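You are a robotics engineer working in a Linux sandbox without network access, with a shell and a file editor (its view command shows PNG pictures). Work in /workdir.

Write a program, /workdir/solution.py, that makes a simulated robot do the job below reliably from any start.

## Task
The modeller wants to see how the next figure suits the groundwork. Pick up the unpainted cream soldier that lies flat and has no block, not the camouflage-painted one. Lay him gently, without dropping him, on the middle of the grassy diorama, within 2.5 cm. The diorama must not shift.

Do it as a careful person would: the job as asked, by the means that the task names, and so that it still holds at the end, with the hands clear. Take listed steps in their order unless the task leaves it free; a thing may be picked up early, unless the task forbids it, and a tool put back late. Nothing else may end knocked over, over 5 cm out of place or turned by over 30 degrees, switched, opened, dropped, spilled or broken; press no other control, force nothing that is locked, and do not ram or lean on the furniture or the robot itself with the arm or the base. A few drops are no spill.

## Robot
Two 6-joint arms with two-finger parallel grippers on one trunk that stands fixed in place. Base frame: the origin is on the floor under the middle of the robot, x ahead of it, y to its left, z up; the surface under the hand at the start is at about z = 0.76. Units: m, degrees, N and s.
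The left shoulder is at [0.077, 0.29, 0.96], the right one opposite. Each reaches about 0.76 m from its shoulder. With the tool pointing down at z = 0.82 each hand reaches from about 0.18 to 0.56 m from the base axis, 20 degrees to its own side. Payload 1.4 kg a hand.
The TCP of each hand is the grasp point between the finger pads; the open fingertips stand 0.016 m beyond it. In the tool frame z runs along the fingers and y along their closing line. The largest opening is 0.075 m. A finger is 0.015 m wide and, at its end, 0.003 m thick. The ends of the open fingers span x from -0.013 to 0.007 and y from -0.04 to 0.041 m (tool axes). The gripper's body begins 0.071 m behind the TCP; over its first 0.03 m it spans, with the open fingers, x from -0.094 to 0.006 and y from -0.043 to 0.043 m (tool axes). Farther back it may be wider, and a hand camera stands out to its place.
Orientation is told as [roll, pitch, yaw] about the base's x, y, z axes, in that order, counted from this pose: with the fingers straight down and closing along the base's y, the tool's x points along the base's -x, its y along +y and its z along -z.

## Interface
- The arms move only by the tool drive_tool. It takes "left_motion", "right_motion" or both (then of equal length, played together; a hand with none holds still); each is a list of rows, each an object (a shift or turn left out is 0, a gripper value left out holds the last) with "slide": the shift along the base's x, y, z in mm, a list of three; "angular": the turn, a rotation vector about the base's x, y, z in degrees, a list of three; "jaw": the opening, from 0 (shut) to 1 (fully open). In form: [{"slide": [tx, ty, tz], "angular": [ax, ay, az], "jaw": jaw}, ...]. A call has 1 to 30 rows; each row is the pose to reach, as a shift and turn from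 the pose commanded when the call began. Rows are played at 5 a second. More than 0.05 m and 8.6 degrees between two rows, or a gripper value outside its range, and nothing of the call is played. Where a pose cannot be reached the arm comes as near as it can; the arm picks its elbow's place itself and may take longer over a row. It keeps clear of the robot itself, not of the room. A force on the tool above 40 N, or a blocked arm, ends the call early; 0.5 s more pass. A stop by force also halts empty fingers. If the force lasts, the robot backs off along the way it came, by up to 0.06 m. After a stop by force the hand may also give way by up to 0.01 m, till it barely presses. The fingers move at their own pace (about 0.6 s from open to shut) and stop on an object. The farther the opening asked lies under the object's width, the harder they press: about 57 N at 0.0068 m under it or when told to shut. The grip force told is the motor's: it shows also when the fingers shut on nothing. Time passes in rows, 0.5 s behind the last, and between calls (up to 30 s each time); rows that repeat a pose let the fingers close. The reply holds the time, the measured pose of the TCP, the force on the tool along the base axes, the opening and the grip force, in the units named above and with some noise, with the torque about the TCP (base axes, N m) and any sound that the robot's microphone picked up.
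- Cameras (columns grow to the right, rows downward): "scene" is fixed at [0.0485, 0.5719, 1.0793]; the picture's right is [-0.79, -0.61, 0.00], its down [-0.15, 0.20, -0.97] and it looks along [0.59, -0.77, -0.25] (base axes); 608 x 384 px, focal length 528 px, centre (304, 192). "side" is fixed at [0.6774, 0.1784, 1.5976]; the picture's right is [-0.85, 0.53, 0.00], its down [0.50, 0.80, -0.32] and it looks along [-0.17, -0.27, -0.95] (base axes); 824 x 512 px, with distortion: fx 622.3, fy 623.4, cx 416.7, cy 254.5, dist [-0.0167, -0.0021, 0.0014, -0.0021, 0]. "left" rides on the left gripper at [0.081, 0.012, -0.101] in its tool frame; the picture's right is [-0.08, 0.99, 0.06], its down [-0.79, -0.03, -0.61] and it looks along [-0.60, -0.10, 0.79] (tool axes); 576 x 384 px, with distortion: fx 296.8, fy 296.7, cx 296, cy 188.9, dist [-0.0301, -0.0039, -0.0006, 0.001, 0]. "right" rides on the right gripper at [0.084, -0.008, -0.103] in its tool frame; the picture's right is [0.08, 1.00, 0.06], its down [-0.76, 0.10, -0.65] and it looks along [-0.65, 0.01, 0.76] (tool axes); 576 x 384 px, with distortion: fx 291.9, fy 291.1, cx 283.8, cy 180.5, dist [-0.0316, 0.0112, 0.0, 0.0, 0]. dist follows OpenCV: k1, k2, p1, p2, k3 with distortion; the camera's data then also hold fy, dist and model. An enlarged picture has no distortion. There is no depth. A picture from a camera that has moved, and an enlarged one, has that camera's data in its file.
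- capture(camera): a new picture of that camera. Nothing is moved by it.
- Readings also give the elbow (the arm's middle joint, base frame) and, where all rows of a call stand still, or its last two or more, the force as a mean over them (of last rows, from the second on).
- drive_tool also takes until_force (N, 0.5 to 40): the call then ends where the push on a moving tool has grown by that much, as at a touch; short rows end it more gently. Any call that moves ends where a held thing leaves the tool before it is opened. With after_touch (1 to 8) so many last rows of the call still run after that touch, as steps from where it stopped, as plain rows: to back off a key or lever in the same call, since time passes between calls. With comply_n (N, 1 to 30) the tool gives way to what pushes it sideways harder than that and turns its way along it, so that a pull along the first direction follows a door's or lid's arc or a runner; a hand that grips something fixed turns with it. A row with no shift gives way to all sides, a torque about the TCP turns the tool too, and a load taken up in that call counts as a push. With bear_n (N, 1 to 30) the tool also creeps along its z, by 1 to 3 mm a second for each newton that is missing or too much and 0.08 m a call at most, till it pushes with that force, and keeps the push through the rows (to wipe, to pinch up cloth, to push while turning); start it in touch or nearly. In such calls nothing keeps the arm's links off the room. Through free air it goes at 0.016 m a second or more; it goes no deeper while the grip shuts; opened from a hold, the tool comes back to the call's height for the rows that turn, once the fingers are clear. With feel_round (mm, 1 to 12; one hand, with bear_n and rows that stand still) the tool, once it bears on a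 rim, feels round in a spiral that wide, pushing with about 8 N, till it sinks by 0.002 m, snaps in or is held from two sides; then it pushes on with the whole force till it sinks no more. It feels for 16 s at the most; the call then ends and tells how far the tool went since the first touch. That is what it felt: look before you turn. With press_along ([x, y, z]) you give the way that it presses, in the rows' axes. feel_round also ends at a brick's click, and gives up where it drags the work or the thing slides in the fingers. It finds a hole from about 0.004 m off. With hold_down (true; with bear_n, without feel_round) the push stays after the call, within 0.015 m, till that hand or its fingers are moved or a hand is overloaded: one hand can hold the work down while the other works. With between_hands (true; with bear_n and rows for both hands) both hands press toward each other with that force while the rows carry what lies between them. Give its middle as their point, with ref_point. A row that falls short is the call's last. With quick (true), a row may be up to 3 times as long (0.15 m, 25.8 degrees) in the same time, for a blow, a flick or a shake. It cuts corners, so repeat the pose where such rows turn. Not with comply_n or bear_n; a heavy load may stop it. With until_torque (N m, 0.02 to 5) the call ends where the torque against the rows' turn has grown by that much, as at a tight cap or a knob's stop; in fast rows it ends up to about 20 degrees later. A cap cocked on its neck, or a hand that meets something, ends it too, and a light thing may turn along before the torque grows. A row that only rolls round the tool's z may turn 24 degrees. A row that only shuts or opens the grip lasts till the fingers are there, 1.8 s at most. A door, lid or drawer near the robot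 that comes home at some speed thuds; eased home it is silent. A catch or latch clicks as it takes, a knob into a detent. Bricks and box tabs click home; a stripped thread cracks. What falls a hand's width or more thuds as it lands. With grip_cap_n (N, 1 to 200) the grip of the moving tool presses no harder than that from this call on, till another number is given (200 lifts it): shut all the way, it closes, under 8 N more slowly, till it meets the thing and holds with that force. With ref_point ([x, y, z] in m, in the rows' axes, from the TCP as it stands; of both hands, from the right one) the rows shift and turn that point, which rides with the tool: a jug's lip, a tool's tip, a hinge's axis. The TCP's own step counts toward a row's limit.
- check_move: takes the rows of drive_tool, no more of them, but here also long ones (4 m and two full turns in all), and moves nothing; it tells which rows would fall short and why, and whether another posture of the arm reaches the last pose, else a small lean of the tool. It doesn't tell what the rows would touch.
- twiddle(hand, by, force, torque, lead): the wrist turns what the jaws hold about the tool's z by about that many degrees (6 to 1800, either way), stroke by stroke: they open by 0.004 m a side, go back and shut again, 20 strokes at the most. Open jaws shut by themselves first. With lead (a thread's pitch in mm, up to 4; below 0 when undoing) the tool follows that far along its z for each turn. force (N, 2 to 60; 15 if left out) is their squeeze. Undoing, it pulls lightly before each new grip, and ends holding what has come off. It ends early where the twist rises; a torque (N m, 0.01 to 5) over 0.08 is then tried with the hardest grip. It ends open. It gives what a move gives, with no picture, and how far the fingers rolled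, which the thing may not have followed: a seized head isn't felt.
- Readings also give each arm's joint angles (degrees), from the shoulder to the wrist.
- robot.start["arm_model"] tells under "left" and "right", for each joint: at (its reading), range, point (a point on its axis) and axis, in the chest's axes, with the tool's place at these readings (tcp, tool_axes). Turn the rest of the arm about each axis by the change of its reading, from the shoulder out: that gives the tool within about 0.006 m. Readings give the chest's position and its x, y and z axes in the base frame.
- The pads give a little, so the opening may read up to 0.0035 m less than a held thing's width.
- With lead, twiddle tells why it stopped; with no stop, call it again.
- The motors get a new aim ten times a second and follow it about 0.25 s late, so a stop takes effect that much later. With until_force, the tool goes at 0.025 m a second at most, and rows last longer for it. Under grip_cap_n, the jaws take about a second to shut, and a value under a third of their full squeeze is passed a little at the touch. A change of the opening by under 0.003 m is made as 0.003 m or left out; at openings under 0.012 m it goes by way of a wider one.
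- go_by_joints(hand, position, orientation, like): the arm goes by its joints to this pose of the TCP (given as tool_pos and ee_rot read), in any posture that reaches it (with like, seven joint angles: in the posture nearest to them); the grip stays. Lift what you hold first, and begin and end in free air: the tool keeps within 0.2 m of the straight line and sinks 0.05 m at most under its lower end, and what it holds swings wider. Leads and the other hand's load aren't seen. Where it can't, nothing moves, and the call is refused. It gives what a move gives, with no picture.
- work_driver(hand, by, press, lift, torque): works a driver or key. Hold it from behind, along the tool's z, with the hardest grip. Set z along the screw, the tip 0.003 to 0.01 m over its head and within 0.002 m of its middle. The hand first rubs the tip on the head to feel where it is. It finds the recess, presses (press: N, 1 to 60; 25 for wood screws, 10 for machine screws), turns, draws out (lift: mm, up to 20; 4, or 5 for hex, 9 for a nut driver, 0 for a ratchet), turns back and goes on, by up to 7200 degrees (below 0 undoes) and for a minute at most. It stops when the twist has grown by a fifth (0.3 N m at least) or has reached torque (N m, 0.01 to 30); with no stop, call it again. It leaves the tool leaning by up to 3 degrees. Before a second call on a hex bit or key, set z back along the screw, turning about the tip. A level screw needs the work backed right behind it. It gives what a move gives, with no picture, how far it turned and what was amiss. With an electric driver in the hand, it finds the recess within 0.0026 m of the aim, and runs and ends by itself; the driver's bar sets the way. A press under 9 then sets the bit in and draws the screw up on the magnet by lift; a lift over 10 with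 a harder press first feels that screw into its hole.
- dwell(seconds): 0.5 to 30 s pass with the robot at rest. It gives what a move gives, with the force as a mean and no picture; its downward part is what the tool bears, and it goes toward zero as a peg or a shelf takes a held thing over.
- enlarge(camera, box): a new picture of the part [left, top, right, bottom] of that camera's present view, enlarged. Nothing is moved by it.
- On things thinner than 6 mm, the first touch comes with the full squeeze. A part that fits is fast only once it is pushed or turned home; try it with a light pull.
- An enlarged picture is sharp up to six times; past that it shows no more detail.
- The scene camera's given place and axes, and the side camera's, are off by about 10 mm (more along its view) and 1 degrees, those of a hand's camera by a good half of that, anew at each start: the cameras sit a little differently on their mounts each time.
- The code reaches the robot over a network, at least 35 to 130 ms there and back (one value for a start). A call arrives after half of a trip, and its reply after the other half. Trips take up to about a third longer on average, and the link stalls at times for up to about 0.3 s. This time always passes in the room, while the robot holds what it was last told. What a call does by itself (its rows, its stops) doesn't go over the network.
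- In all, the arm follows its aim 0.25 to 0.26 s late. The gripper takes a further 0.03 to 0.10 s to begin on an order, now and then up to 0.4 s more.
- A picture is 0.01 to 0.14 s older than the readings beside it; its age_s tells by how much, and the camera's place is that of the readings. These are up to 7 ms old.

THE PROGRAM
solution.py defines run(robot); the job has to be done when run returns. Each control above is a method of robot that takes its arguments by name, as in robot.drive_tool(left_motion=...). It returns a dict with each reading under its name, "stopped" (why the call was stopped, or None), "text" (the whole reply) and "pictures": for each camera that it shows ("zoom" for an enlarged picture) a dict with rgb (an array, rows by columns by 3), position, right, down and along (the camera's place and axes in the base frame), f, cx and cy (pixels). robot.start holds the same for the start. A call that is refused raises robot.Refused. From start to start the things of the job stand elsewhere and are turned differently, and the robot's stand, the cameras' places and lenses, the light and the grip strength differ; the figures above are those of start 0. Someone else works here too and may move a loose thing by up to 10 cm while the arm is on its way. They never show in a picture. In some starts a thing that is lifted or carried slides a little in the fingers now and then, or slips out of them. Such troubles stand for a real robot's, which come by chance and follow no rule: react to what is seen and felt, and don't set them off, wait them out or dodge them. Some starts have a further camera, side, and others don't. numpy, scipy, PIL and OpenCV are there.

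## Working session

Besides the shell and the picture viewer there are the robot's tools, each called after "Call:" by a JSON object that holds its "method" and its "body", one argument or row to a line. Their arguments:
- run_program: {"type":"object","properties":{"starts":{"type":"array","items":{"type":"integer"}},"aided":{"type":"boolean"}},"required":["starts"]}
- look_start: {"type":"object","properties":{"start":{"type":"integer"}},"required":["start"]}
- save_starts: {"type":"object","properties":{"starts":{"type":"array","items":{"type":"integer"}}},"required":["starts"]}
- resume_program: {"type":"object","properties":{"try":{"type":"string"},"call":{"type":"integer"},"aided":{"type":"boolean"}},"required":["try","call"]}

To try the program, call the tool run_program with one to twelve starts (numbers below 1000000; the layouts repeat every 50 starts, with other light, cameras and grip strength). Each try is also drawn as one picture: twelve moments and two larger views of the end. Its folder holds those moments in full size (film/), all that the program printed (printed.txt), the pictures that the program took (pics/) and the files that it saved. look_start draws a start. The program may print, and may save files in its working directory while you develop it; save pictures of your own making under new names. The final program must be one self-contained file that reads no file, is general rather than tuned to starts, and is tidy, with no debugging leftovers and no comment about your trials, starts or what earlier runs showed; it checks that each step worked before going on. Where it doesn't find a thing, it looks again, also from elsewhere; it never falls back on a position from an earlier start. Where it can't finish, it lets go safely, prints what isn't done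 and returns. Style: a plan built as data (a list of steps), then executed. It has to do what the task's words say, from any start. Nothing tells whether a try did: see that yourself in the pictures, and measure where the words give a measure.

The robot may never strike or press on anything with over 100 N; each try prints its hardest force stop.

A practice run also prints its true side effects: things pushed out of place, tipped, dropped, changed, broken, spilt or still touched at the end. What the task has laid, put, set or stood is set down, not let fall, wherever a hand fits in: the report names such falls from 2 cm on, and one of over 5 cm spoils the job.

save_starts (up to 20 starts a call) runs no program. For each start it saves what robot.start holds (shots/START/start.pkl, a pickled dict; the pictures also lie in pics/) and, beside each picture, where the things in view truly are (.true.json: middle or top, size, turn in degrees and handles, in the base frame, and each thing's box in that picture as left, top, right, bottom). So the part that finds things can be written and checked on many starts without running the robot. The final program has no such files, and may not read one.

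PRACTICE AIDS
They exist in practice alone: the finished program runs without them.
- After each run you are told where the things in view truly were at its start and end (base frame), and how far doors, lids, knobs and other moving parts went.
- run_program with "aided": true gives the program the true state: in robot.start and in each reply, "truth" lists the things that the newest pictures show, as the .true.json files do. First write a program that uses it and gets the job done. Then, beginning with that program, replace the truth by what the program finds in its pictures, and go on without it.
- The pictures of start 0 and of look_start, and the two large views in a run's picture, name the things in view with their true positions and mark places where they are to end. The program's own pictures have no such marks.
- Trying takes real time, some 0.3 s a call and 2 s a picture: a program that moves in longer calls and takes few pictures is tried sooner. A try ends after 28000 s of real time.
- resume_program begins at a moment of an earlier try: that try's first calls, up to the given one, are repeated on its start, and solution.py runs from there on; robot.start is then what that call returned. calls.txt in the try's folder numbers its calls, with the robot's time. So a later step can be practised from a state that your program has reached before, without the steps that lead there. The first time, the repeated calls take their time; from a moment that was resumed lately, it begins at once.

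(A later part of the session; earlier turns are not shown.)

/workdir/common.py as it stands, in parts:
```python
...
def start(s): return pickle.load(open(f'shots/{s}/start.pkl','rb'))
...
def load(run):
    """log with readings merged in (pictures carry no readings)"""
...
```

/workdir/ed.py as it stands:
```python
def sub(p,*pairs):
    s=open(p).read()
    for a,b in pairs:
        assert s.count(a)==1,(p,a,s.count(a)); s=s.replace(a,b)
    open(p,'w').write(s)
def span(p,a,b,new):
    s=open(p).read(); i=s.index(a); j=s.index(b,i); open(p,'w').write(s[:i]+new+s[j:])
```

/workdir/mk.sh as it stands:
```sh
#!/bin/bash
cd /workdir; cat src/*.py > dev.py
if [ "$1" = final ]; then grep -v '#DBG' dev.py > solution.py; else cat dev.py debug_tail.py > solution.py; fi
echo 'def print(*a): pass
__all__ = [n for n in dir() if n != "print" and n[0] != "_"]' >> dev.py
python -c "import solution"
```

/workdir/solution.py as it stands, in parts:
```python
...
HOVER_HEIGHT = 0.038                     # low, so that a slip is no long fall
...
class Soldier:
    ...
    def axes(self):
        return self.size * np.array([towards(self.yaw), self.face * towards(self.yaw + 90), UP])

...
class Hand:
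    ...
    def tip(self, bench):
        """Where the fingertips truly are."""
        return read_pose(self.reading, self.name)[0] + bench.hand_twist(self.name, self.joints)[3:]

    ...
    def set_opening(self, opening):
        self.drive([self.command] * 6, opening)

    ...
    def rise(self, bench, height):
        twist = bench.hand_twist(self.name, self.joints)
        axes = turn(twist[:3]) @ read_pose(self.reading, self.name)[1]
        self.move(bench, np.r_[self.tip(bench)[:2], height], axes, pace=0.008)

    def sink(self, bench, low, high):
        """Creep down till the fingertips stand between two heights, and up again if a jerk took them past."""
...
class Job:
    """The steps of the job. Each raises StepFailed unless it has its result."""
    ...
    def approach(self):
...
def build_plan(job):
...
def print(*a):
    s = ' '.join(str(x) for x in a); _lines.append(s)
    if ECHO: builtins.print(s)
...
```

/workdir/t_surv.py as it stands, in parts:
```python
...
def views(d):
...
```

View /workdir/v/a.png

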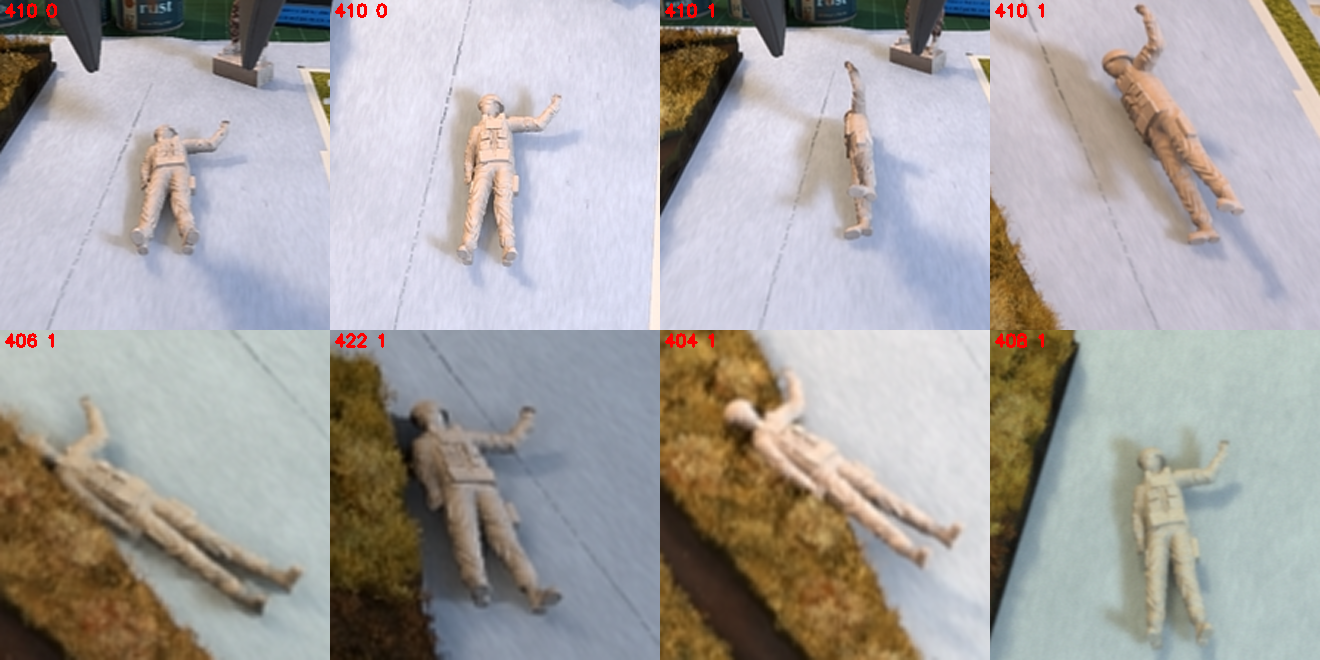

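```bash
cd /workdir && cat > grip_tail.py <<'E'

def _run(robot):
    global GRIP_FORCE
    job = Job(robot); L = []
    for step in build_plan(job)[:6]: step.action()
    h, b = job.hand, job.bench; rng = np.random.default_rng(int(abs(robot.start['left_tool_pos'][0]) * 1e6) + int(1e4 * robot.start['right_tool_pos'][2]))
    pose = job.grip_pose; nv, nt, wide = len(b.views), len(b.ties), h.opening
    def state(): return dict(fig=robot.T['unpainted figurine'], towel=robot.T.get('blue paper towel'), open=h.opening, force=h.reading[h.name + '_finger_force'], off=1000 * (h.tip(b) - job.soldier.hips) @ job.soldier.axes.T / job.soldier.size)
    try:
        for k in range(15):
            along, across, GRIP_FORCE = ALONGS[k % len(ALONGS)], rng.uniform(*ACROSS), int(rng.choice(FORCES))
            job.grip_pose = lambda: (pose()[0] + np.array([along, across, 0]) @ job.soldier.axes / 1000, pose()[1])
            job.approach()
            z = rng.uniform(.0035, .0055); h.sink(b, b.height + z - .001, b.height + z + .0007)
            r = dict(along=along, cap=GRIP_FORCE, lean=job.route.lean, before=state()); L.append(r)
            h.set_opening(.0075); h.set_opening(.0075); r['shut'] = state()
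            GRIP_FORCE = 15
            h.set_opening(wide); r['after'] = state()
            if np.diff(r['after']['fig']['foot_top_z'])[0] > .018: break
            h.rise(b, b.height + HOVER_HEIGHT)
            last = b.views[-1]; b.views = b.views[:nv] + [last]; b.ties = [t for t in b.ties if t[0] in b.views and t[2] in b.views]
            job.soldier.yaw += r['after']['fig']['yaw'] - r['before']['fig']['yaw']; job.route.grip_yaw += r['after']['fig']['yaw'] - r['before']['fig']['yaw']
    except StepFailed as e: print('Could', e)
    finally: pickle.dump(L, open('grips.pkl', 'wb')); print('The count', len(L))
ALONGS, ACROSS, FORCES = (-12, 8, -7, 4, -2), (-.5, 3.5), (7, 15)
E
./mk.sh && cat grip_tail.py >> solution.py
cat > t_gx.py <<'E'
import sys,glob,pickle,numpy as np
R=[]
for d in sorted(sum([glob.glob(f'runs/{a}_*/grips.pkl') for a in sys.argv[1:]],[])):
    for r in pickle.load(open(d,'rb')):
        if 'after' not in r: continue
        a,b,c=r['before'],r['shut'],r['after']; th=lambda s:1000*np.diff(s['fig']['foot_top_z'])[0]
        k=[k for k in (a['towel'] or {}) if 'corner' in k]; tw=1000*np.abs(np.subtract(a['towel'][k[0]],b['towel'][k[0]])).max() if k else -1
        R.append((*a['off'],b['off'][2],d[14:18].strip('/'),r['lean'],r['cap'],1000*b['open'],b['force'],th(b),'SIDE' if th(c)>18 else '','T%d'%tw if tw>1.5 else ''))
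for k,r in enumerate(sorted(R)): print('%5.1f %4.1f z%3.1f>%3.1f %s l%d c%2d: w%4.1f F%2.0f h%2.0f %4s%2s'%r,end='|' if k%3<2 else '\n')
E
```

```text
(no output)
```

Call:
{"method": "run_program", "body": {
  "starts": [410,428,434,414,420,432],
  "aided": true
}}

```text
start 410: the program ran to its end; ended at 325 s after 249 calls; force stops 0; side effects: the hand isn't clear of bare figurine; picture: runs/020_start410/film.png
truly, at the start (base frame, m): unpainted figurine middle [0.516, -0.128, 0.765], turned -91.0 degrees; grassy diorama middle [0.526, 0.057, 0.768], turned 88.0 degrees; sand decal sheet middle [0.499, -0.222, 0.761], its own corners [[0.436, -0.162, 0.761], [0.429, -0.269, 0.761], [0.566, -0.278, 0.761], [0.572, -0.187, 0.761]], 100% lying open; green decal sheet middle [0.526, -0.235, 0.761], its own corners [[0.456, -0.167, 0.762], [0.447, -0.292, 0.762], [0.596, -0.302, 0.761], [0.605, -0.177, 0.761]], 100% lying open; blue paper towel middle [0.526, -0.086, 0.76], its own corners [[0.42, 0.198, 0.76], [0.384, -0.353, 0.76], [0.615, -0.368, 0.76], [0.68, 0.18, 0.76]], 100% lying open; camouflaged figurine middle [0.6, -0.155, 0.792], turned -133.0 degrees; decal water dish middle [0.422, -0.442, 0.77], turned -133.0 degrees; red round paint brush middle [0.504, 0.266, 0.76], turned -3.0 degrees; tank crew box lid middle [0.674, -0.199, 0.869], turned to -0.0 degrees (shut 0.0, open 170.0); green craft mat middle [0.606, -0.065, 0.758], turned -94.0 degrees; mixing cup middle [0.532, -0.42, 0.775], turned -74.0 degrees; blue mop dusting brush middle [0.525, 0.289, 0.761], turned -2.0 degrees; tank crew box middle [0.675, -0.2, 0.814], turned -108.0 degrees; rust jar lid middle [0.672, -0.11, 0.797], turned -92.0 degrees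; yellow liner brush middle [0.461, 0.371, 0.759], turned 0.0 degrees; rust pigment jar middle [0.674, -0.111, 0.776], turned -92.0 degrees
truly, at the end (base frame, m): unpainted figurine middle [0.526, -0.092, 0.765], turned -75.0 degrees; grassy diorama middle [0.529, 0.059, 0.768], turned 87.0 degrees; blue paper towel middle [0.528, -0.084, 0.76], its own corners [[0.422, 0.199, 0.76], [0.386, -0.351, 0.76], [0.617, -0.366, 0.76], [0.682, 0.182, 0.76]], 100% lying open; green craft mat middle [0.606, -0.065, 0.758], turned -94.0 degrees; camouflaged figurine middle [0.601, -0.152, 0.792], turned -131.0 degrees; sand decal sheet middle [0.501, -0.22, 0.761], its own corners [[0.437, -0.161, 0.761], [0.431, -0.267, 0.761], [0.567, -0.276, 0.761], [0.573, -0.185, 0.761]], 100% lying open; green decal sheet middle [0.527, -0.233, 0.761], its own corners [[0.457, -0.165, 0.762], [0.449, -0.29, 0.762], [0.598, -0.3, 0.761], [0.606, -0.174, 0.761]], 100% lying open; rust jar lid middle [0.672, -0.11, 0.797], turned -92.0 degrees; rust pigment jar middle [0.674, -0.111, 0.776], turned -92.0 degrees; dry mud jar lid middle [0.679, -0.071, 0.797], turned -97.0 degrees; dry mud pigment jar middle [0.681, -0.071, 0.776], turned -97.0 degrees; dark earth jar lid middle [0.685, -0.025, 0.797], turned -87.0 degrees; dark earth pigment jar middle [0.686, -0.025, 0.776], turned -87.0 degrees; tank crew box middle [0.675, -0.2, 0.814], turned -108.0 degrees; tank crew box lid middle [0.674, -0.199, 0.869], turned to -0.0 degrees (shut 0.0, open 170.0); decal softener bottle middle [0.721, 0.042, 0.786], turned -91.0 degrees
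truly, parts that move: tank crew box lid turns from 0 (shut) to 170 (open) degrees: -0 at the start, -0 to -0 on the way, -0 at the end; water warmer switch turns from -7 (shut) to 7 (open) degrees: -7 at the start, -7 to -7 on the way, -7 at the end; tank turret turns from 0 (shut) to 90 (open) degrees: -0 at the start, -0 to -0 on the way, -0 at the end
Could stopped in row 3 (right hand): the held thing left the tool; the commanded pose is now the measured one
The count 10 cpu 44

start 428: the program ran to its end; ended at 265 s after 187 calls; force stops 0; side effects: diorama is still touched; picture: runs/020_start428/film.png
truly, at the start (base frame, m): unpainted figurine middle [0.548, -0.137, 0.764], turned -85.0 degrees; grassy diorama middle [0.509, 0.049, 0.767], turned 149.0 degrees; decal water dish middle [0.429, -0.459, 0.769], turned -37.0 degrees; water warmer switch middle [0.461, -0.553, 0.778], turned to -7.0 degrees (shut -7.0, open 7.0); water warmer middle [0.511, -0.576, 0.766], turned -87.0 degrees; square beech plinth middle [0.488, -0.721, 0.767], turned -76.0 degrees; mixing cup middle [0.604, -0.429, 0.774], turned -136.0 degrees; blue mop dusting brush middle [0.492, 0.279, 0.76], turned 3.0 degrees; red round paint brush middle [0.516, 0.257, 0.759], turned 2.0 degrees; black flat pigment brush middle [0.49, 0.304, 0.759], turned 2.0 degrees; yellow liner brush middle [0.465, 0.357, 0.758], turned -10.0 degrees; sand decal sheet middle [0.542, -0.231, 0.76], its own corners [[0.473, -0.18, 0.76], [0.478, -0.286, 0.76], [0.614, -0.28, 0.76], [0.61, -0.189, 0.76]], 100% lying open; blue paper towel middle [0.554, -0.094, 0.759], its own corners [[0.417, 0.176, 0.759], [0.442, -0.375, 0.759], [0.673, -0.365, 0.759], [0.677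, 0.188, 0.759]], 100% lying open; green decal sheet middle [0.57, -0.242, 0.76], its own corners [[0.493, -0.182, 0.761], [0.499, -0.307, 0.761], [0.648, -0.301, 0.761], [0.642, -0.175, 0.761]], 100% lying open
truly, at the end (base frame, m): unpainted figurine middle [0.552, -0.106, 0.765], turned -81.0 degrees; grassy diorama middle [0.508, 0.052, 0.767], turned 153.0 degrees; blue paper towel middle [0.553, -0.093, 0.76], its own corners [[0.416, 0.176, 0.759], [0.44, -0.373, 0.759], [0.671, -0.364, 0.759], [0.677, 0.188, 0.759]], 100% lying open; green craft mat middle [0.63, -0.064, 0.757], turned -87.0 degrees; camouflaged figurine middle [0.634, -0.154, 0.791], turned -127.0 degrees; sand decal sheet middle [0.541, -0.23, 0.76], its own corners [[0.472, -0.178, 0.76], [0.476, -0.285, 0.76], [0.613, -0.28, 0.76], [0.61, -0.188, 0.76]], 100% lying open; green decal sheet middle [0.569, -0.241, 0.76], its own corners [[0.493, -0.18, 0.761], [0.497, -0.305, 0.761], [0.646, -0.3, 0.761], [0.642, -0.174, 0.761]], 100% lying open; rust jar lid middle [0.702, -0.102, 0.796], turned -85.0 degrees; rust pigment jar middle [0.703, -0.102, 0.775], turned -85.0 degrees; dry mud jar lid middle [0.704, -0.062, 0.796], turned -90.0 degrees; dry mud pigment jar middle [0.706, -0.062, 0.775], turned -90.0 degrees; dark earth jar lid middle [0.705, -0.015, 0.796], turned -80.0 degrees; dark earth pigment jar middle [0.706, -0.015, 0.775], turned -80.0 degrees; tank crew box middle [0.715, -0.19, 0.814], turned -102.0 degrees; tank crew box lid middle [0.713, -0.19, 0.869], turned to -0.0 degrees (shut 0.0, open 170.0); decal softener bottle middle [0.733, 0.055, 0.785], turned -84.0 degrees
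truly, parts that move: water warmer switch turns from -7 (shut) to 7 (open) degrees: -7 at the start, -7 to -7 on the way, -7 at the end; right turret hatch turns from 0 (shut) to 110 (open) degrees: -0 at the start, -0 to -0 on the way, -0 at the end; tank turret turns from 0 (shut) to 90 (open) degrees: -0 at the start, -0 to -0 on the way, -0 at the end; left turret hatch turns from 0 (shut) to 110 (open) degrees: -0 at the start, -0 to -0 on the way, -0 at the end; tank crew box lid turns from 0 (shut) to 170 (open) degrees: -0 at the start, -0 to -0 on the way, -0 at the end
Could the fingers met something on their way down
The count 6 cpu 35

start 434: the program ran to its end; ended at 195 s after 135 calls; force stops 0; side effects: diorama is still touched; picture: runs/020_start434/film.png
truly, at the start (base frame, m): unpainted figurine middle [0.577, -0.06, 0.777], turned -83.0 degrees; grassy diorama middle [0.548, 0.13, 0.78], turned 74.0 degrees; red round paint brush middle [0.508, 0.329, 0.771], turned 5.0 degrees; blue mop dusting brush middle [0.507, 0.354, 0.773], turned 5.0 degrees; yellow liner brush middle [0.436, 0.414, 0.771], turned 27.0 degrees; sand decal sheet middle [0.574, -0.154, 0.772], its own corners [[0.503, -0.105, 0.772], [0.511, -0.211, 0.772], [0.648, -0.201, 0.772], [0.641, -0.109, 0.772]], 100% lying open; black flat pigment brush middle [0.516, 0.38, 0.772], turned 11.0 degrees; blue paper towel middle [0.581, -0.016, 0.772], its own corners [[0.435, 0.249, 0.772], [0.479, -0.301, 0.772], [0.709, -0.283, 0.772], [0.695, 0.269, 0.772]], 100% lying open; green decal sheet middle [0.602, -0.164, 0.773], its own corners [[0.523, -0.106, 0.774], [0.533, -0.232, 0.774], [0.682, -0.22, 0.773], [0.672, -0.095, 0.773]], 100%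 lying open; camouflaged figurine middle [0.664, -0.074, 0.803], turned -125.0 degrees; decal water dish middle [0.553, -0.376, 0.782], turned -71.0 degrees; rinsing jar middle [0.646, 0.388, 0.804], turned -62.0 degrees; green craft mat middle [0.656, 0.016, 0.77], turned -85.0 degrees; dark earth jar lid middle [0.729, 0.067, 0.808], turned -78.0 degrees; softener cap middle [0.755, 0.139, 0.82], turned -82.0 degrees; tank crew box lid middle [0.743, -0.107, 0.883], turned to -0.0 degrees (shut 0.0, open 170.0)
truly, at the end (base frame, m): unpainted figurine middle [0.582, -0.044, 0.776], turned -77.0 degrees; grassy diorama middle [0.547, 0.13, 0.78], turned 74.0 degrees; blue paper towel middle [0.581, -0.016, 0.772], its own corners [[0.435, 0.249, 0.772], [0.479, -0.301, 0.772], [0.709, -0.283, 0.772], [0.695, 0.27, 0.772]], 100% lying open; camouflaged figurine middle [0.664, -0.074, 0.803], turned -125.0 degrees; green craft mat middle [0.656, 0.016, 0.77], turned -85.0 degrees; sand decal sheet middle [0.574, -0.154, 0.772], its own corners [[0.503, -0.105, 0.772], [0.511, -0.211, 0.772], [0.648, -0.201, 0.772], [0.64, -0.109, 0.772]], 100% lying open; green decal sheet middle [0.602, -0.164, 0.773], its own corners [[0.523, -0.106, 0.774], [0.533, -0.232, 0.774], [0.682, -0.22, 0.773], [0.672, -0.095, 0.773]], 100% lying open; rust jar lid middle [0.729, -0.019, 0.808], turned -83.0 degrees; rust pigment jar middle [0.731, -0.019, 0.788], turned -83.0 degrees; dry mud jar lid middle [0.73, 0.02, 0.808], turned -88.0 degrees; dry mud pigment jar middle [0.732, 0.02, 0.788], turned -88.0 degrees; dark earth jar lid middle [0.729, 0.067, 0.808], turned -78.0 degrees; dark earth pigment jar middle [0.73, 0.068, 0.788], turned -78.0 degrees; tank crew box middle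 [0.745, -0.107, 0.827], turned -100.0 degrees; tank crew box lid middle [0.743, -0.107, 0.883], turned to -0.0 degrees (shut 0.0, open 170.0); decal softener bottle middle [0.755, 0.139, 0.798], turned -82.0 degrees
truly, parts that move: tank crew box lid turns from 0 (shut) to 170 (open) degrees: -0 at the start, -0 to -0 on the way, -0 at the end; water warmer switch turns from -7 (shut) to 7 (open) degrees: -7 at the start, -7 to -7 on the way, -7 at the end; right turret hatch turns from 0 (shut) to 110 (open) degrees: -0 at the start, -0 to -0 on the way, -0 at the end
Could the fingers met something on their way down
The count 4 cpu 29

start 414: the program ran to its end; ended at 143 s after 89 calls; force stops 0; side effects: the hand isn't clear of bare figurine; picture: runs/020_start414/film.png
truly, at the start (base frame, m): unpainted figurine middle [0.553, -0.047, 0.763], turned -89.0 degrees; grassy diorama middle [0.538, 0.08, 0.766], turned 178.0 degrees; sand decal sheet middle [0.539, -0.14, 0.758], its own corners [[0.474, -0.083, 0.758], [0.47, -0.189, 0.758], [0.607, -0.195, 0.758], [0.61, -0.103, 0.758]], 100% lying open; decal water dish middle [0.411, -0.358, 0.768], turned -101.0 degrees; green decal sheet middle [0.566, -0.153, 0.759], its own corners [[0.494, -0.086, 0.76], [0.489, -0.212, 0.76], [0.638, -0.218, 0.759], [0.643, -0.092, 0.759]], 100% lying open; blue paper towel middle [0.562, -0.004, 0.758], its own corners [[0.449, 0.277, 0.758], [0.427, -0.275, 0.758], [0.658, -0.284, 0.758], [0.709, 0.266, 0.758]], 100% lying open; camouflaged figurine middle [0.637, -0.071, 0.789], turned -132.0 degrees; red round paint brush middle [0.531, 0.348, 0.757], turned -2.0 degrees; water warmer switch middle [0.43, -0.454, 0.777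], turned to -7.0 degrees (shut -7.0, open 7.0); blue mop dusting brush middle [0.532, 0.373, 0.759], turned -2.0 degrees; tank crew box lid middle [0.713, -0.113, 0.868], turned to -0.0 degrees (shut 0.0, open 170.0); mixing cup middle [0.599, -0.362, 0.773], turned -47.0 degrees; green craft mat middle [0.641, 0.02, 0.756], turned -92.0 degrees; water warmer middle [0.478, -0.481, 0.764], turned -92.0 degrees
truly, at the end (base frame, m): unpainted figurine middle [0.553, -0.03, 0.767], turned -88.0 degrees; grassy diorama middle [0.544, 0.084, 0.766], turned 176.0 degrees; blue paper towel middle [0.562, -0.004, 0.758], its own corners [[0.449, 0.277, 0.758], [0.427, -0.275, 0.758], [0.658, -0.284, 0.758], [0.709, 0.266, 0.758]], 100% lying open; camouflaged figurine middle [0.637, -0.071, 0.789], turned -131.0 degrees; green craft mat middle [0.641, 0.02, 0.756], turned -92.0 degrees; sand decal sheet middle [0.539, -0.14, 0.758], its own corners [[0.474, -0.083, 0.758], [0.47, -0.189, 0.758], [0.607, -0.195, 0.758], [0.61, -0.103, 0.758]], 100% lying open; green decal sheet middle [0.566, -0.153, 0.759], its own corners [[0.494, -0.087, 0.76], [0.489, -0.212, 0.76], [0.638, -0.218, 0.759], [0.643, -0.092, 0.759]], 100% lying open; rust pigment jar middle [0.711, -0.025, 0.774], turned -90.0 degrees; rust jar lid middle [0.709, -0.025, 0.794], turned -90.0 degrees; dry mud pigment jar middle [0.716, 0.015, 0.774], turned -95.0 degrees; dry mud jar lid middle [0.715, 0.015, 0.794], turned -95.0 degrees; tank crew box middle [0.714, -0.114, 0.813], turned -107.0 degrees; dark earth pigment jar middle [0.721, 0.062, 0.774], turned -85.0 degrees; dark earth jar lid middle [0.719, 0.062, 0.794], turned -85.0 degrees; tank crew box lid middle [0.713, -0.113, 0.868], turned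 to -0.0 degrees (shut 0.0, open 170.0); decal softener bottle middle [0.754, 0.129, 0.784], turned -89.0 degrees
truly, parts that move: water warmer switch turns from -7 (shut) to 7 (open) degrees: -7 at the start, -7 to -7 on the way, -7 at the end; tank crew box lid turns from 0 (shut) to 170 (open) degrees: -0 at the start, -0 to -0 on the way, -0 at the end
The count 3 cpu 22

start 420: the program ran to its end; ended at 82 s after 41 calls; force stops 1, the hardest at 40 N; side effects: the hand isn't clear of bare figurine; picture: runs/020_start420/film.png
truly, at the start (base frame, m): unpainted figurine middle [0.504, -0.165, 0.763], turned -94.0 degrees; grassy diorama middle [0.481, 0.022, 0.766], turned -118.0 degrees; red round paint brush middle [0.513, 0.231, 0.758], turned -6.0 degrees; blue paper towel middle [0.517, -0.122, 0.758], its own corners [[0.425, 0.166, 0.758], [0.361, -0.382, 0.758], [0.591, -0.409, 0.758], [0.684, 0.136, 0.758]], 100% lying open; blue mop dusting brush middle [0.516, 0.255, 0.759], turned -7.0 degrees; sand decal sheet middle [0.483, -0.256, 0.759], its own corners [[0.423, -0.194, 0.759], [0.41, -0.3, 0.759], [0.547, -0.316, 0.759], [0.557, -0.225, 0.759]], 100% lying open; black flat pigment brush middle [0.518, 0.28, 0.758], turned -8.0 degrees; green decal sheet middle [0.509, -0.271, 0.759], its own corners [[0.442, -0.199, 0.76], [0.428, -0.324, 0.76], [0.576, -0.342, 0.759], [0.591, -0.217, 0.759]], 100% lying open; green craft mat middle [0.597, -0.105, 0.756], turned -97.0 degrees; yellow liner brush middle [0.528, 0.322, 0.757], turned -20.0 degrees; camouflaged figurine middle [0.587, -0.195, 0.79], turned -136.0 degrees; decal water dish middle [0.398, -0.457, 0.768], turned -104.0 degrees; dark earth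 jar lid middle [0.678, -0.069, 0.795], turned -90.0 degrees; tank crew box lid middle [0.658, -0.243, 0.871], turned to -0.0 degrees (shut 0.0, open 170.0); dark earth pigment jar middle [0.68, -0.069, 0.774], turned -90.0 degrees; dry mud jar lid middle [0.671, -0.115, 0.795], turned -100.0 degrees
truly, at the end (base frame, m): unpainted figurine middle [0.505, -0.164, 0.763], turned -92.0 degrees; grassy diorama middle [0.481, 0.022, 0.766], turned -118.0 degrees; blue paper towel middle [0.517, -0.122, 0.758], its own corners [[0.425, 0.166, 0.758], [0.361, -0.382, 0.758], [0.591, -0.409, 0.758], [0.684, 0.136, 0.758]], 100% lying open; camouflaged figurine middle [0.587, -0.195, 0.79], turned -136.0 degrees; sand decal sheet middle [0.483, -0.256, 0.759], its own corners [[0.423, -0.194, 0.759], [0.41, -0.3, 0.759], [0.547, -0.316, 0.759], [0.557, -0.225, 0.759]], 100% lying open; green craft mat middle [0.597, -0.105, 0.756], turned -97.0 degrees; green decal sheet middle [0.509, -0.271, 0.759], its own corners [[0.442, -0.199, 0.76], [0.428, -0.324, 0.76], [0.576, -0.342, 0.759], [0.591, -0.217, 0.759]], 100% lying open; rust pigment jar middle [0.663, -0.154, 0.774], turned -95.0 degrees; rust jar lid middle [0.662, -0.154, 0.795], turned -95.0 degrees; dry mud pigment jar middle [0.672, -0.116, 0.774], turned -100.0 degrees; dry mud jar lid middle [0.671, -0.115, 0.795], turned -100.0 degrees; tank crew box middle [0.66, -0.243, 0.815], turned -111.0 degrees; dark earth pigment jar middle [0.68, -0.069, 0.774], turned -90.0 degrees; dark earth jar lid middle [0.678, -0.069, 0.795], turned -90.0 degrees; tank crew box lid middle [0.658, -0.243, 0.871], turned to -0.0 degrees (shut 0.0, open 170.0); decal softener bottle middle [0.718, -0.004, 0.784], turned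 -94.0 degrees
truly, parts that move: tank crew box lid turns from 0 (shut) to 170 (open) degrees: -0 at the start, -0 to -0 on the way, -0 at the end
Could stopped in row 1 (right hand): the force on the tool passed its limit at 40 N (the readings are from aft
The count 1 cpu 17

start 432: the program ran to its end; ended at 147 s after 92 calls; force stops 0; side effects: the hand isn't clear of bare figurine; picture: runs/020_start432/film.png
truly, at the start (base frame, m): unpainted figurine middle [0.584, -0.041, 0.773], turned -84.0 degrees; grassy diorama middle [0.529, 0.182, 0.777], turned 70.0 degrees; red round paint brush middle [0.524, 0.35, 0.768], turned 4.0 degrees; sand decal sheet middle [0.579, -0.135, 0.769], its own corners [[0.509, -0.084, 0.769], [0.515, -0.191, 0.769], [0.652, -0.183, 0.769], [0.647, -0.092, 0.769]], 100% lying open; blue mop dusting brush middle [0.523, 0.375, 0.77], turned 3.0 degrees; black flat pigment brush middle [0.485, 0.42, 0.769], turned -1.0 degrees; blue paper towel middle [0.589, 0.003, 0.769], its own corners [[0.449, 0.271, 0.769], [0.481, -0.28, 0.769], [0.712, -0.267, 0.769], [0.709, 0.286, 0.769]], 100% lying open; green decal sheet middle [0.607, -0.145, 0.77], its own corners [[0.529, -0.086, 0.771], [0.536, -0.212, 0.771], [0.686, -0.203, 0.77], [0.678, -0.078, 0.77]], 100% lying open; yellow liner brush middle [0.489, 0.472, 0.768], turned -12.0 degrees; camouflaged figurine middle [0.671, -0.057, 0.8], turned -126.0 degrees; green craft mat middle [0.666, 0.034, 0.767], turned -87.0 degrees; decal water dish middle [0.542, -0.363, 0.779], turned -44.0 degrees; right turret hatch middle [0.573, 0.522, 0.834], turned to -0.0 degrees (shut 0.0, open 110.0); tank crew box lid middle [0.75, -0.091, 0.882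], turned to -0.0 degrees (shut 0.0, open 170.0); dark earth jar lid middle [0.739, 0.083, 0.805], turned -80.0 degrees; tank turret middle [0.58, 0.536, 0.823], turned to -0.0 degrees (shut 0.0, open 90.0)
truly, at the end (base frame, m): unpainted figurine middle [0.591, -0.026, 0.782], turned -97.0 degrees; grassy diorama middle [0.529, 0.182, 0.777], turned 70.0 degrees; blue paper towel middle [0.589, 0.003, 0.769], its own corners [[0.449, 0.271, 0.769], [0.481, -0.28, 0.769], [0.712, -0.267, 0.769], [0.709, 0.286, 0.769]], 100% lying open; camouflaged figurine middle [0.67, -0.057, 0.8], turned -126.0 degrees; green craft mat middle [0.666, 0.034, 0.767], turned -87.0 degrees; sand decal sheet middle [0.579, -0.135, 0.769], its own corners [[0.509, -0.084, 0.769], [0.515, -0.191, 0.769], [0.652, -0.183, 0.769], [0.647, -0.091, 0.769]], 100% lying open; green decal sheet middle [0.607, -0.145, 0.77], its own corners [[0.529, -0.086, 0.771], [0.536, -0.212, 0.771], [0.685, -0.203, 0.77], [0.678, -0.077, 0.77]], 100% lying open; rust pigment jar middle [0.739, -0.003, 0.785], turned -85.0 degrees; rust jar lid middle [0.737, -0.004, 0.805], turned -85.0 degrees; dry mud pigment jar middle [0.741, 0.036, 0.785], turned -90.0 degrees; dry mud jar lid middle [0.74, 0.036, 0.805], turned -90.0 degrees; tank crew box middle [0.751, -0.092, 0.825], turned -101.0 degrees; dark earth pigment jar middle [0.741, 0.083, 0.785], turned -80.0 degrees; dark earth jar lid middle [0.739, 0.083, 0.805], turned -80.0 degrees; tank crew box lid middle [0.75, -0.091, 0.882], turned to -0.0 degrees (shut 0.0, open 170.0); decal softener bottle middle [0.767, 0.154, 0.795], turned -84.0 degrees
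truly, parts that move: right turret hatch turns from 0 (shut) to 110 (open) degrees: -0 at the start, -0 to -0 on the way, -0 at the end; tank crew box lid turns from 0 (shut) to 170 (open) degrees: -0 at the start, -0 to -0 on the way, -0 at the end; tank turret turns from 0 (shut) to 90 (open) degrees: -0 at the start, -0 to -0 on the way, -0 at the end; water warmer switch turns from -7 (shut) to 7 (open) degrees: -7 at the start, -7 to -7 on the way, -7 at the end
The count 3 cpu 22
```

```bash
cd /workdir && python t_gx.py 020
```

```text
-15.3  1.5 z4.7>4.9 414 l39 c 7: w 8.1 F 0 h11       |-15.0  2.2 z5.5>2.5 432 l42 c15: w11.2 F14 h10       |-13.3  2.2 z5.4>4.9 434 l42 c15: w 7.4 F 1 h10       
-13.3  1.5 z5.9>6.3 428 l32 c15: w 7.5 F 0 h11       |-11.6  2.6 z3.3>3.3 410 l32 c 7: w11.2 F20 h15       |-11.3  2.3 z4.7>5.0 410 l32 c 7: w 7.3 F 0 h 9       
-10.9  2.1 z3.3>3.5 428 l32 c15: w11.9 F13 h16       | -8.5  1.9 z5.9>5.2 428 l32 c15: w 7.1 F 0 h11       | -6.4  4.0 z4.3>3.7 410 l32 c 7: w10.6 F 7 h12       
 -6.4  0.4 z5.3>6.2 410 l32 c15: w 8.9 F 0 h11       | -5.5  3.0 z4.4>3.0 434 l42 c 7: w11.2 F 5 h10       | -5.5  3.5 z4.7>1.8 432 l42 c15: w 8.1 F 0 h28 SIDE  
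 -3.5  5.5 z5.7>5.8 414 l39 c15: w 9.0 F 0 h18 SIDE  | -2.0  1.8 z5.6>5.0 410 l32 c 7: w 9.9 F 4 h11       |  0.2  1.9 z4.9>2.2 428 l32 c15: w14.6 F11 h16     T3
  2.3  2.7 z3.6>2.6 428 l32 c 7: w13.3 F 8 h14       |  3.9  0.9 z5.1>4.6 410 l32 c15: w 9.6 F10 h11       |  4.7  1.6 z4.9>4.7 434 l42 c 7: w 9.0 F25 h13       
  5.1 -1.0 z4.9>4.1 410 l32 c 7: w 9.9 F 7 h22       |  5.7  0.6 z5.5>6.0 432 l42 c15: w 8.4 F31 h 9       |  6.3  2.1 z5.3>6.8 410 l32 c 7: w 6.6 F 0 h13       
  7.0  2.9 z4.7>3.8 414 l39 c15: w12.0 F14 h10       |  7.1  2.0 z5.8>4.5 434 l42 c15: w 9.3 F31 h14       |  8.1  3.2 z5.3>3.1 410 l32 c 7: w12.5 F 8 h 9       
  8.3  3.3 z5.1>2.8 428 l32 c 7: w12.2 F 9 h10       |
```

```bash
cd /workdir && tail -4 runs/020_start420/out.txt | cut -c1-260; cat > /tmp/k.py <<'E'
import sys,glob; sys.path.insert(0,'/workdir')
from common import *; from dev import *
st,C=pickle.load(open('runs/020_start420/calls.pkl','rb'))
for i,(n,kw,r) in enumerate(C[-4:]):
    if n=='drive_tool': print(i,kw['right_motion'][0].get('jaw'),r['right_tool_pos'],r['right_wrist_force'],r['right_opening'],r['right_finger_force'])
E
python /tmp/k.py
python - <<'E'
from ed import *
sub('grip_tail.py',("z = rng.uniform(.0035, .0055); h.sink(b, b.height + z - .001, b.height + z + .0007)","z = rng.uniform(.0032, .0046); h.sink(b, b.height + .0024, b.height + z)"),
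("h.set_opening(.0075); h.set_opening(.0075); r","shut(); r"),
("    try:\n","    def shut():\n        try: h.set_opening(0)\n        except StepFailed as e: print('Could', e)\n    try:\n"),
("(-12, 8, -7, 4, -2), (-.5, 3.5), (7, 15)","(8, 5, 11), (-1.5, 2), (6, 15)"))
E
./mk.sh && cat grip_tail.py >> solution.py
```

```text
sink [32.1, 32.9, 26.5, 22.3, 17.4, 13.3, 9.3, 6.4, 4.6, 4.3, 3.0, 2.2, 2.1, 0.7, 0.8, 0.8, -0.3] elbow 105.5
   TRUTH 41 unpainted figurine [0.505, -0.162, 0.764] -94.0 90 by [0.001 0.003 0.001]
Could stopped in row 1 (right hand): the force on the tool passed its limit at 40 N (the readings are from after the stop); the commanded pose is now the measured one
The count 1
0 None [0.4913, -0.1469, 0.7855] [0.3, 0.0, 2.0] 0.0241 0.0
1 None [0.4913, -0.1469, 0.7855] [-0.7, -0.4, 1.6] 0.0241 0.0
2 None [0.4915, -0.1468, 0.7844] [-0.2, 0.0, 2.0] 0.0241 0.0
3 0.1 [0.4934, -0.1468, 0.7858] [-4.3, -2.2, 2.2] 0.005 5.8
```

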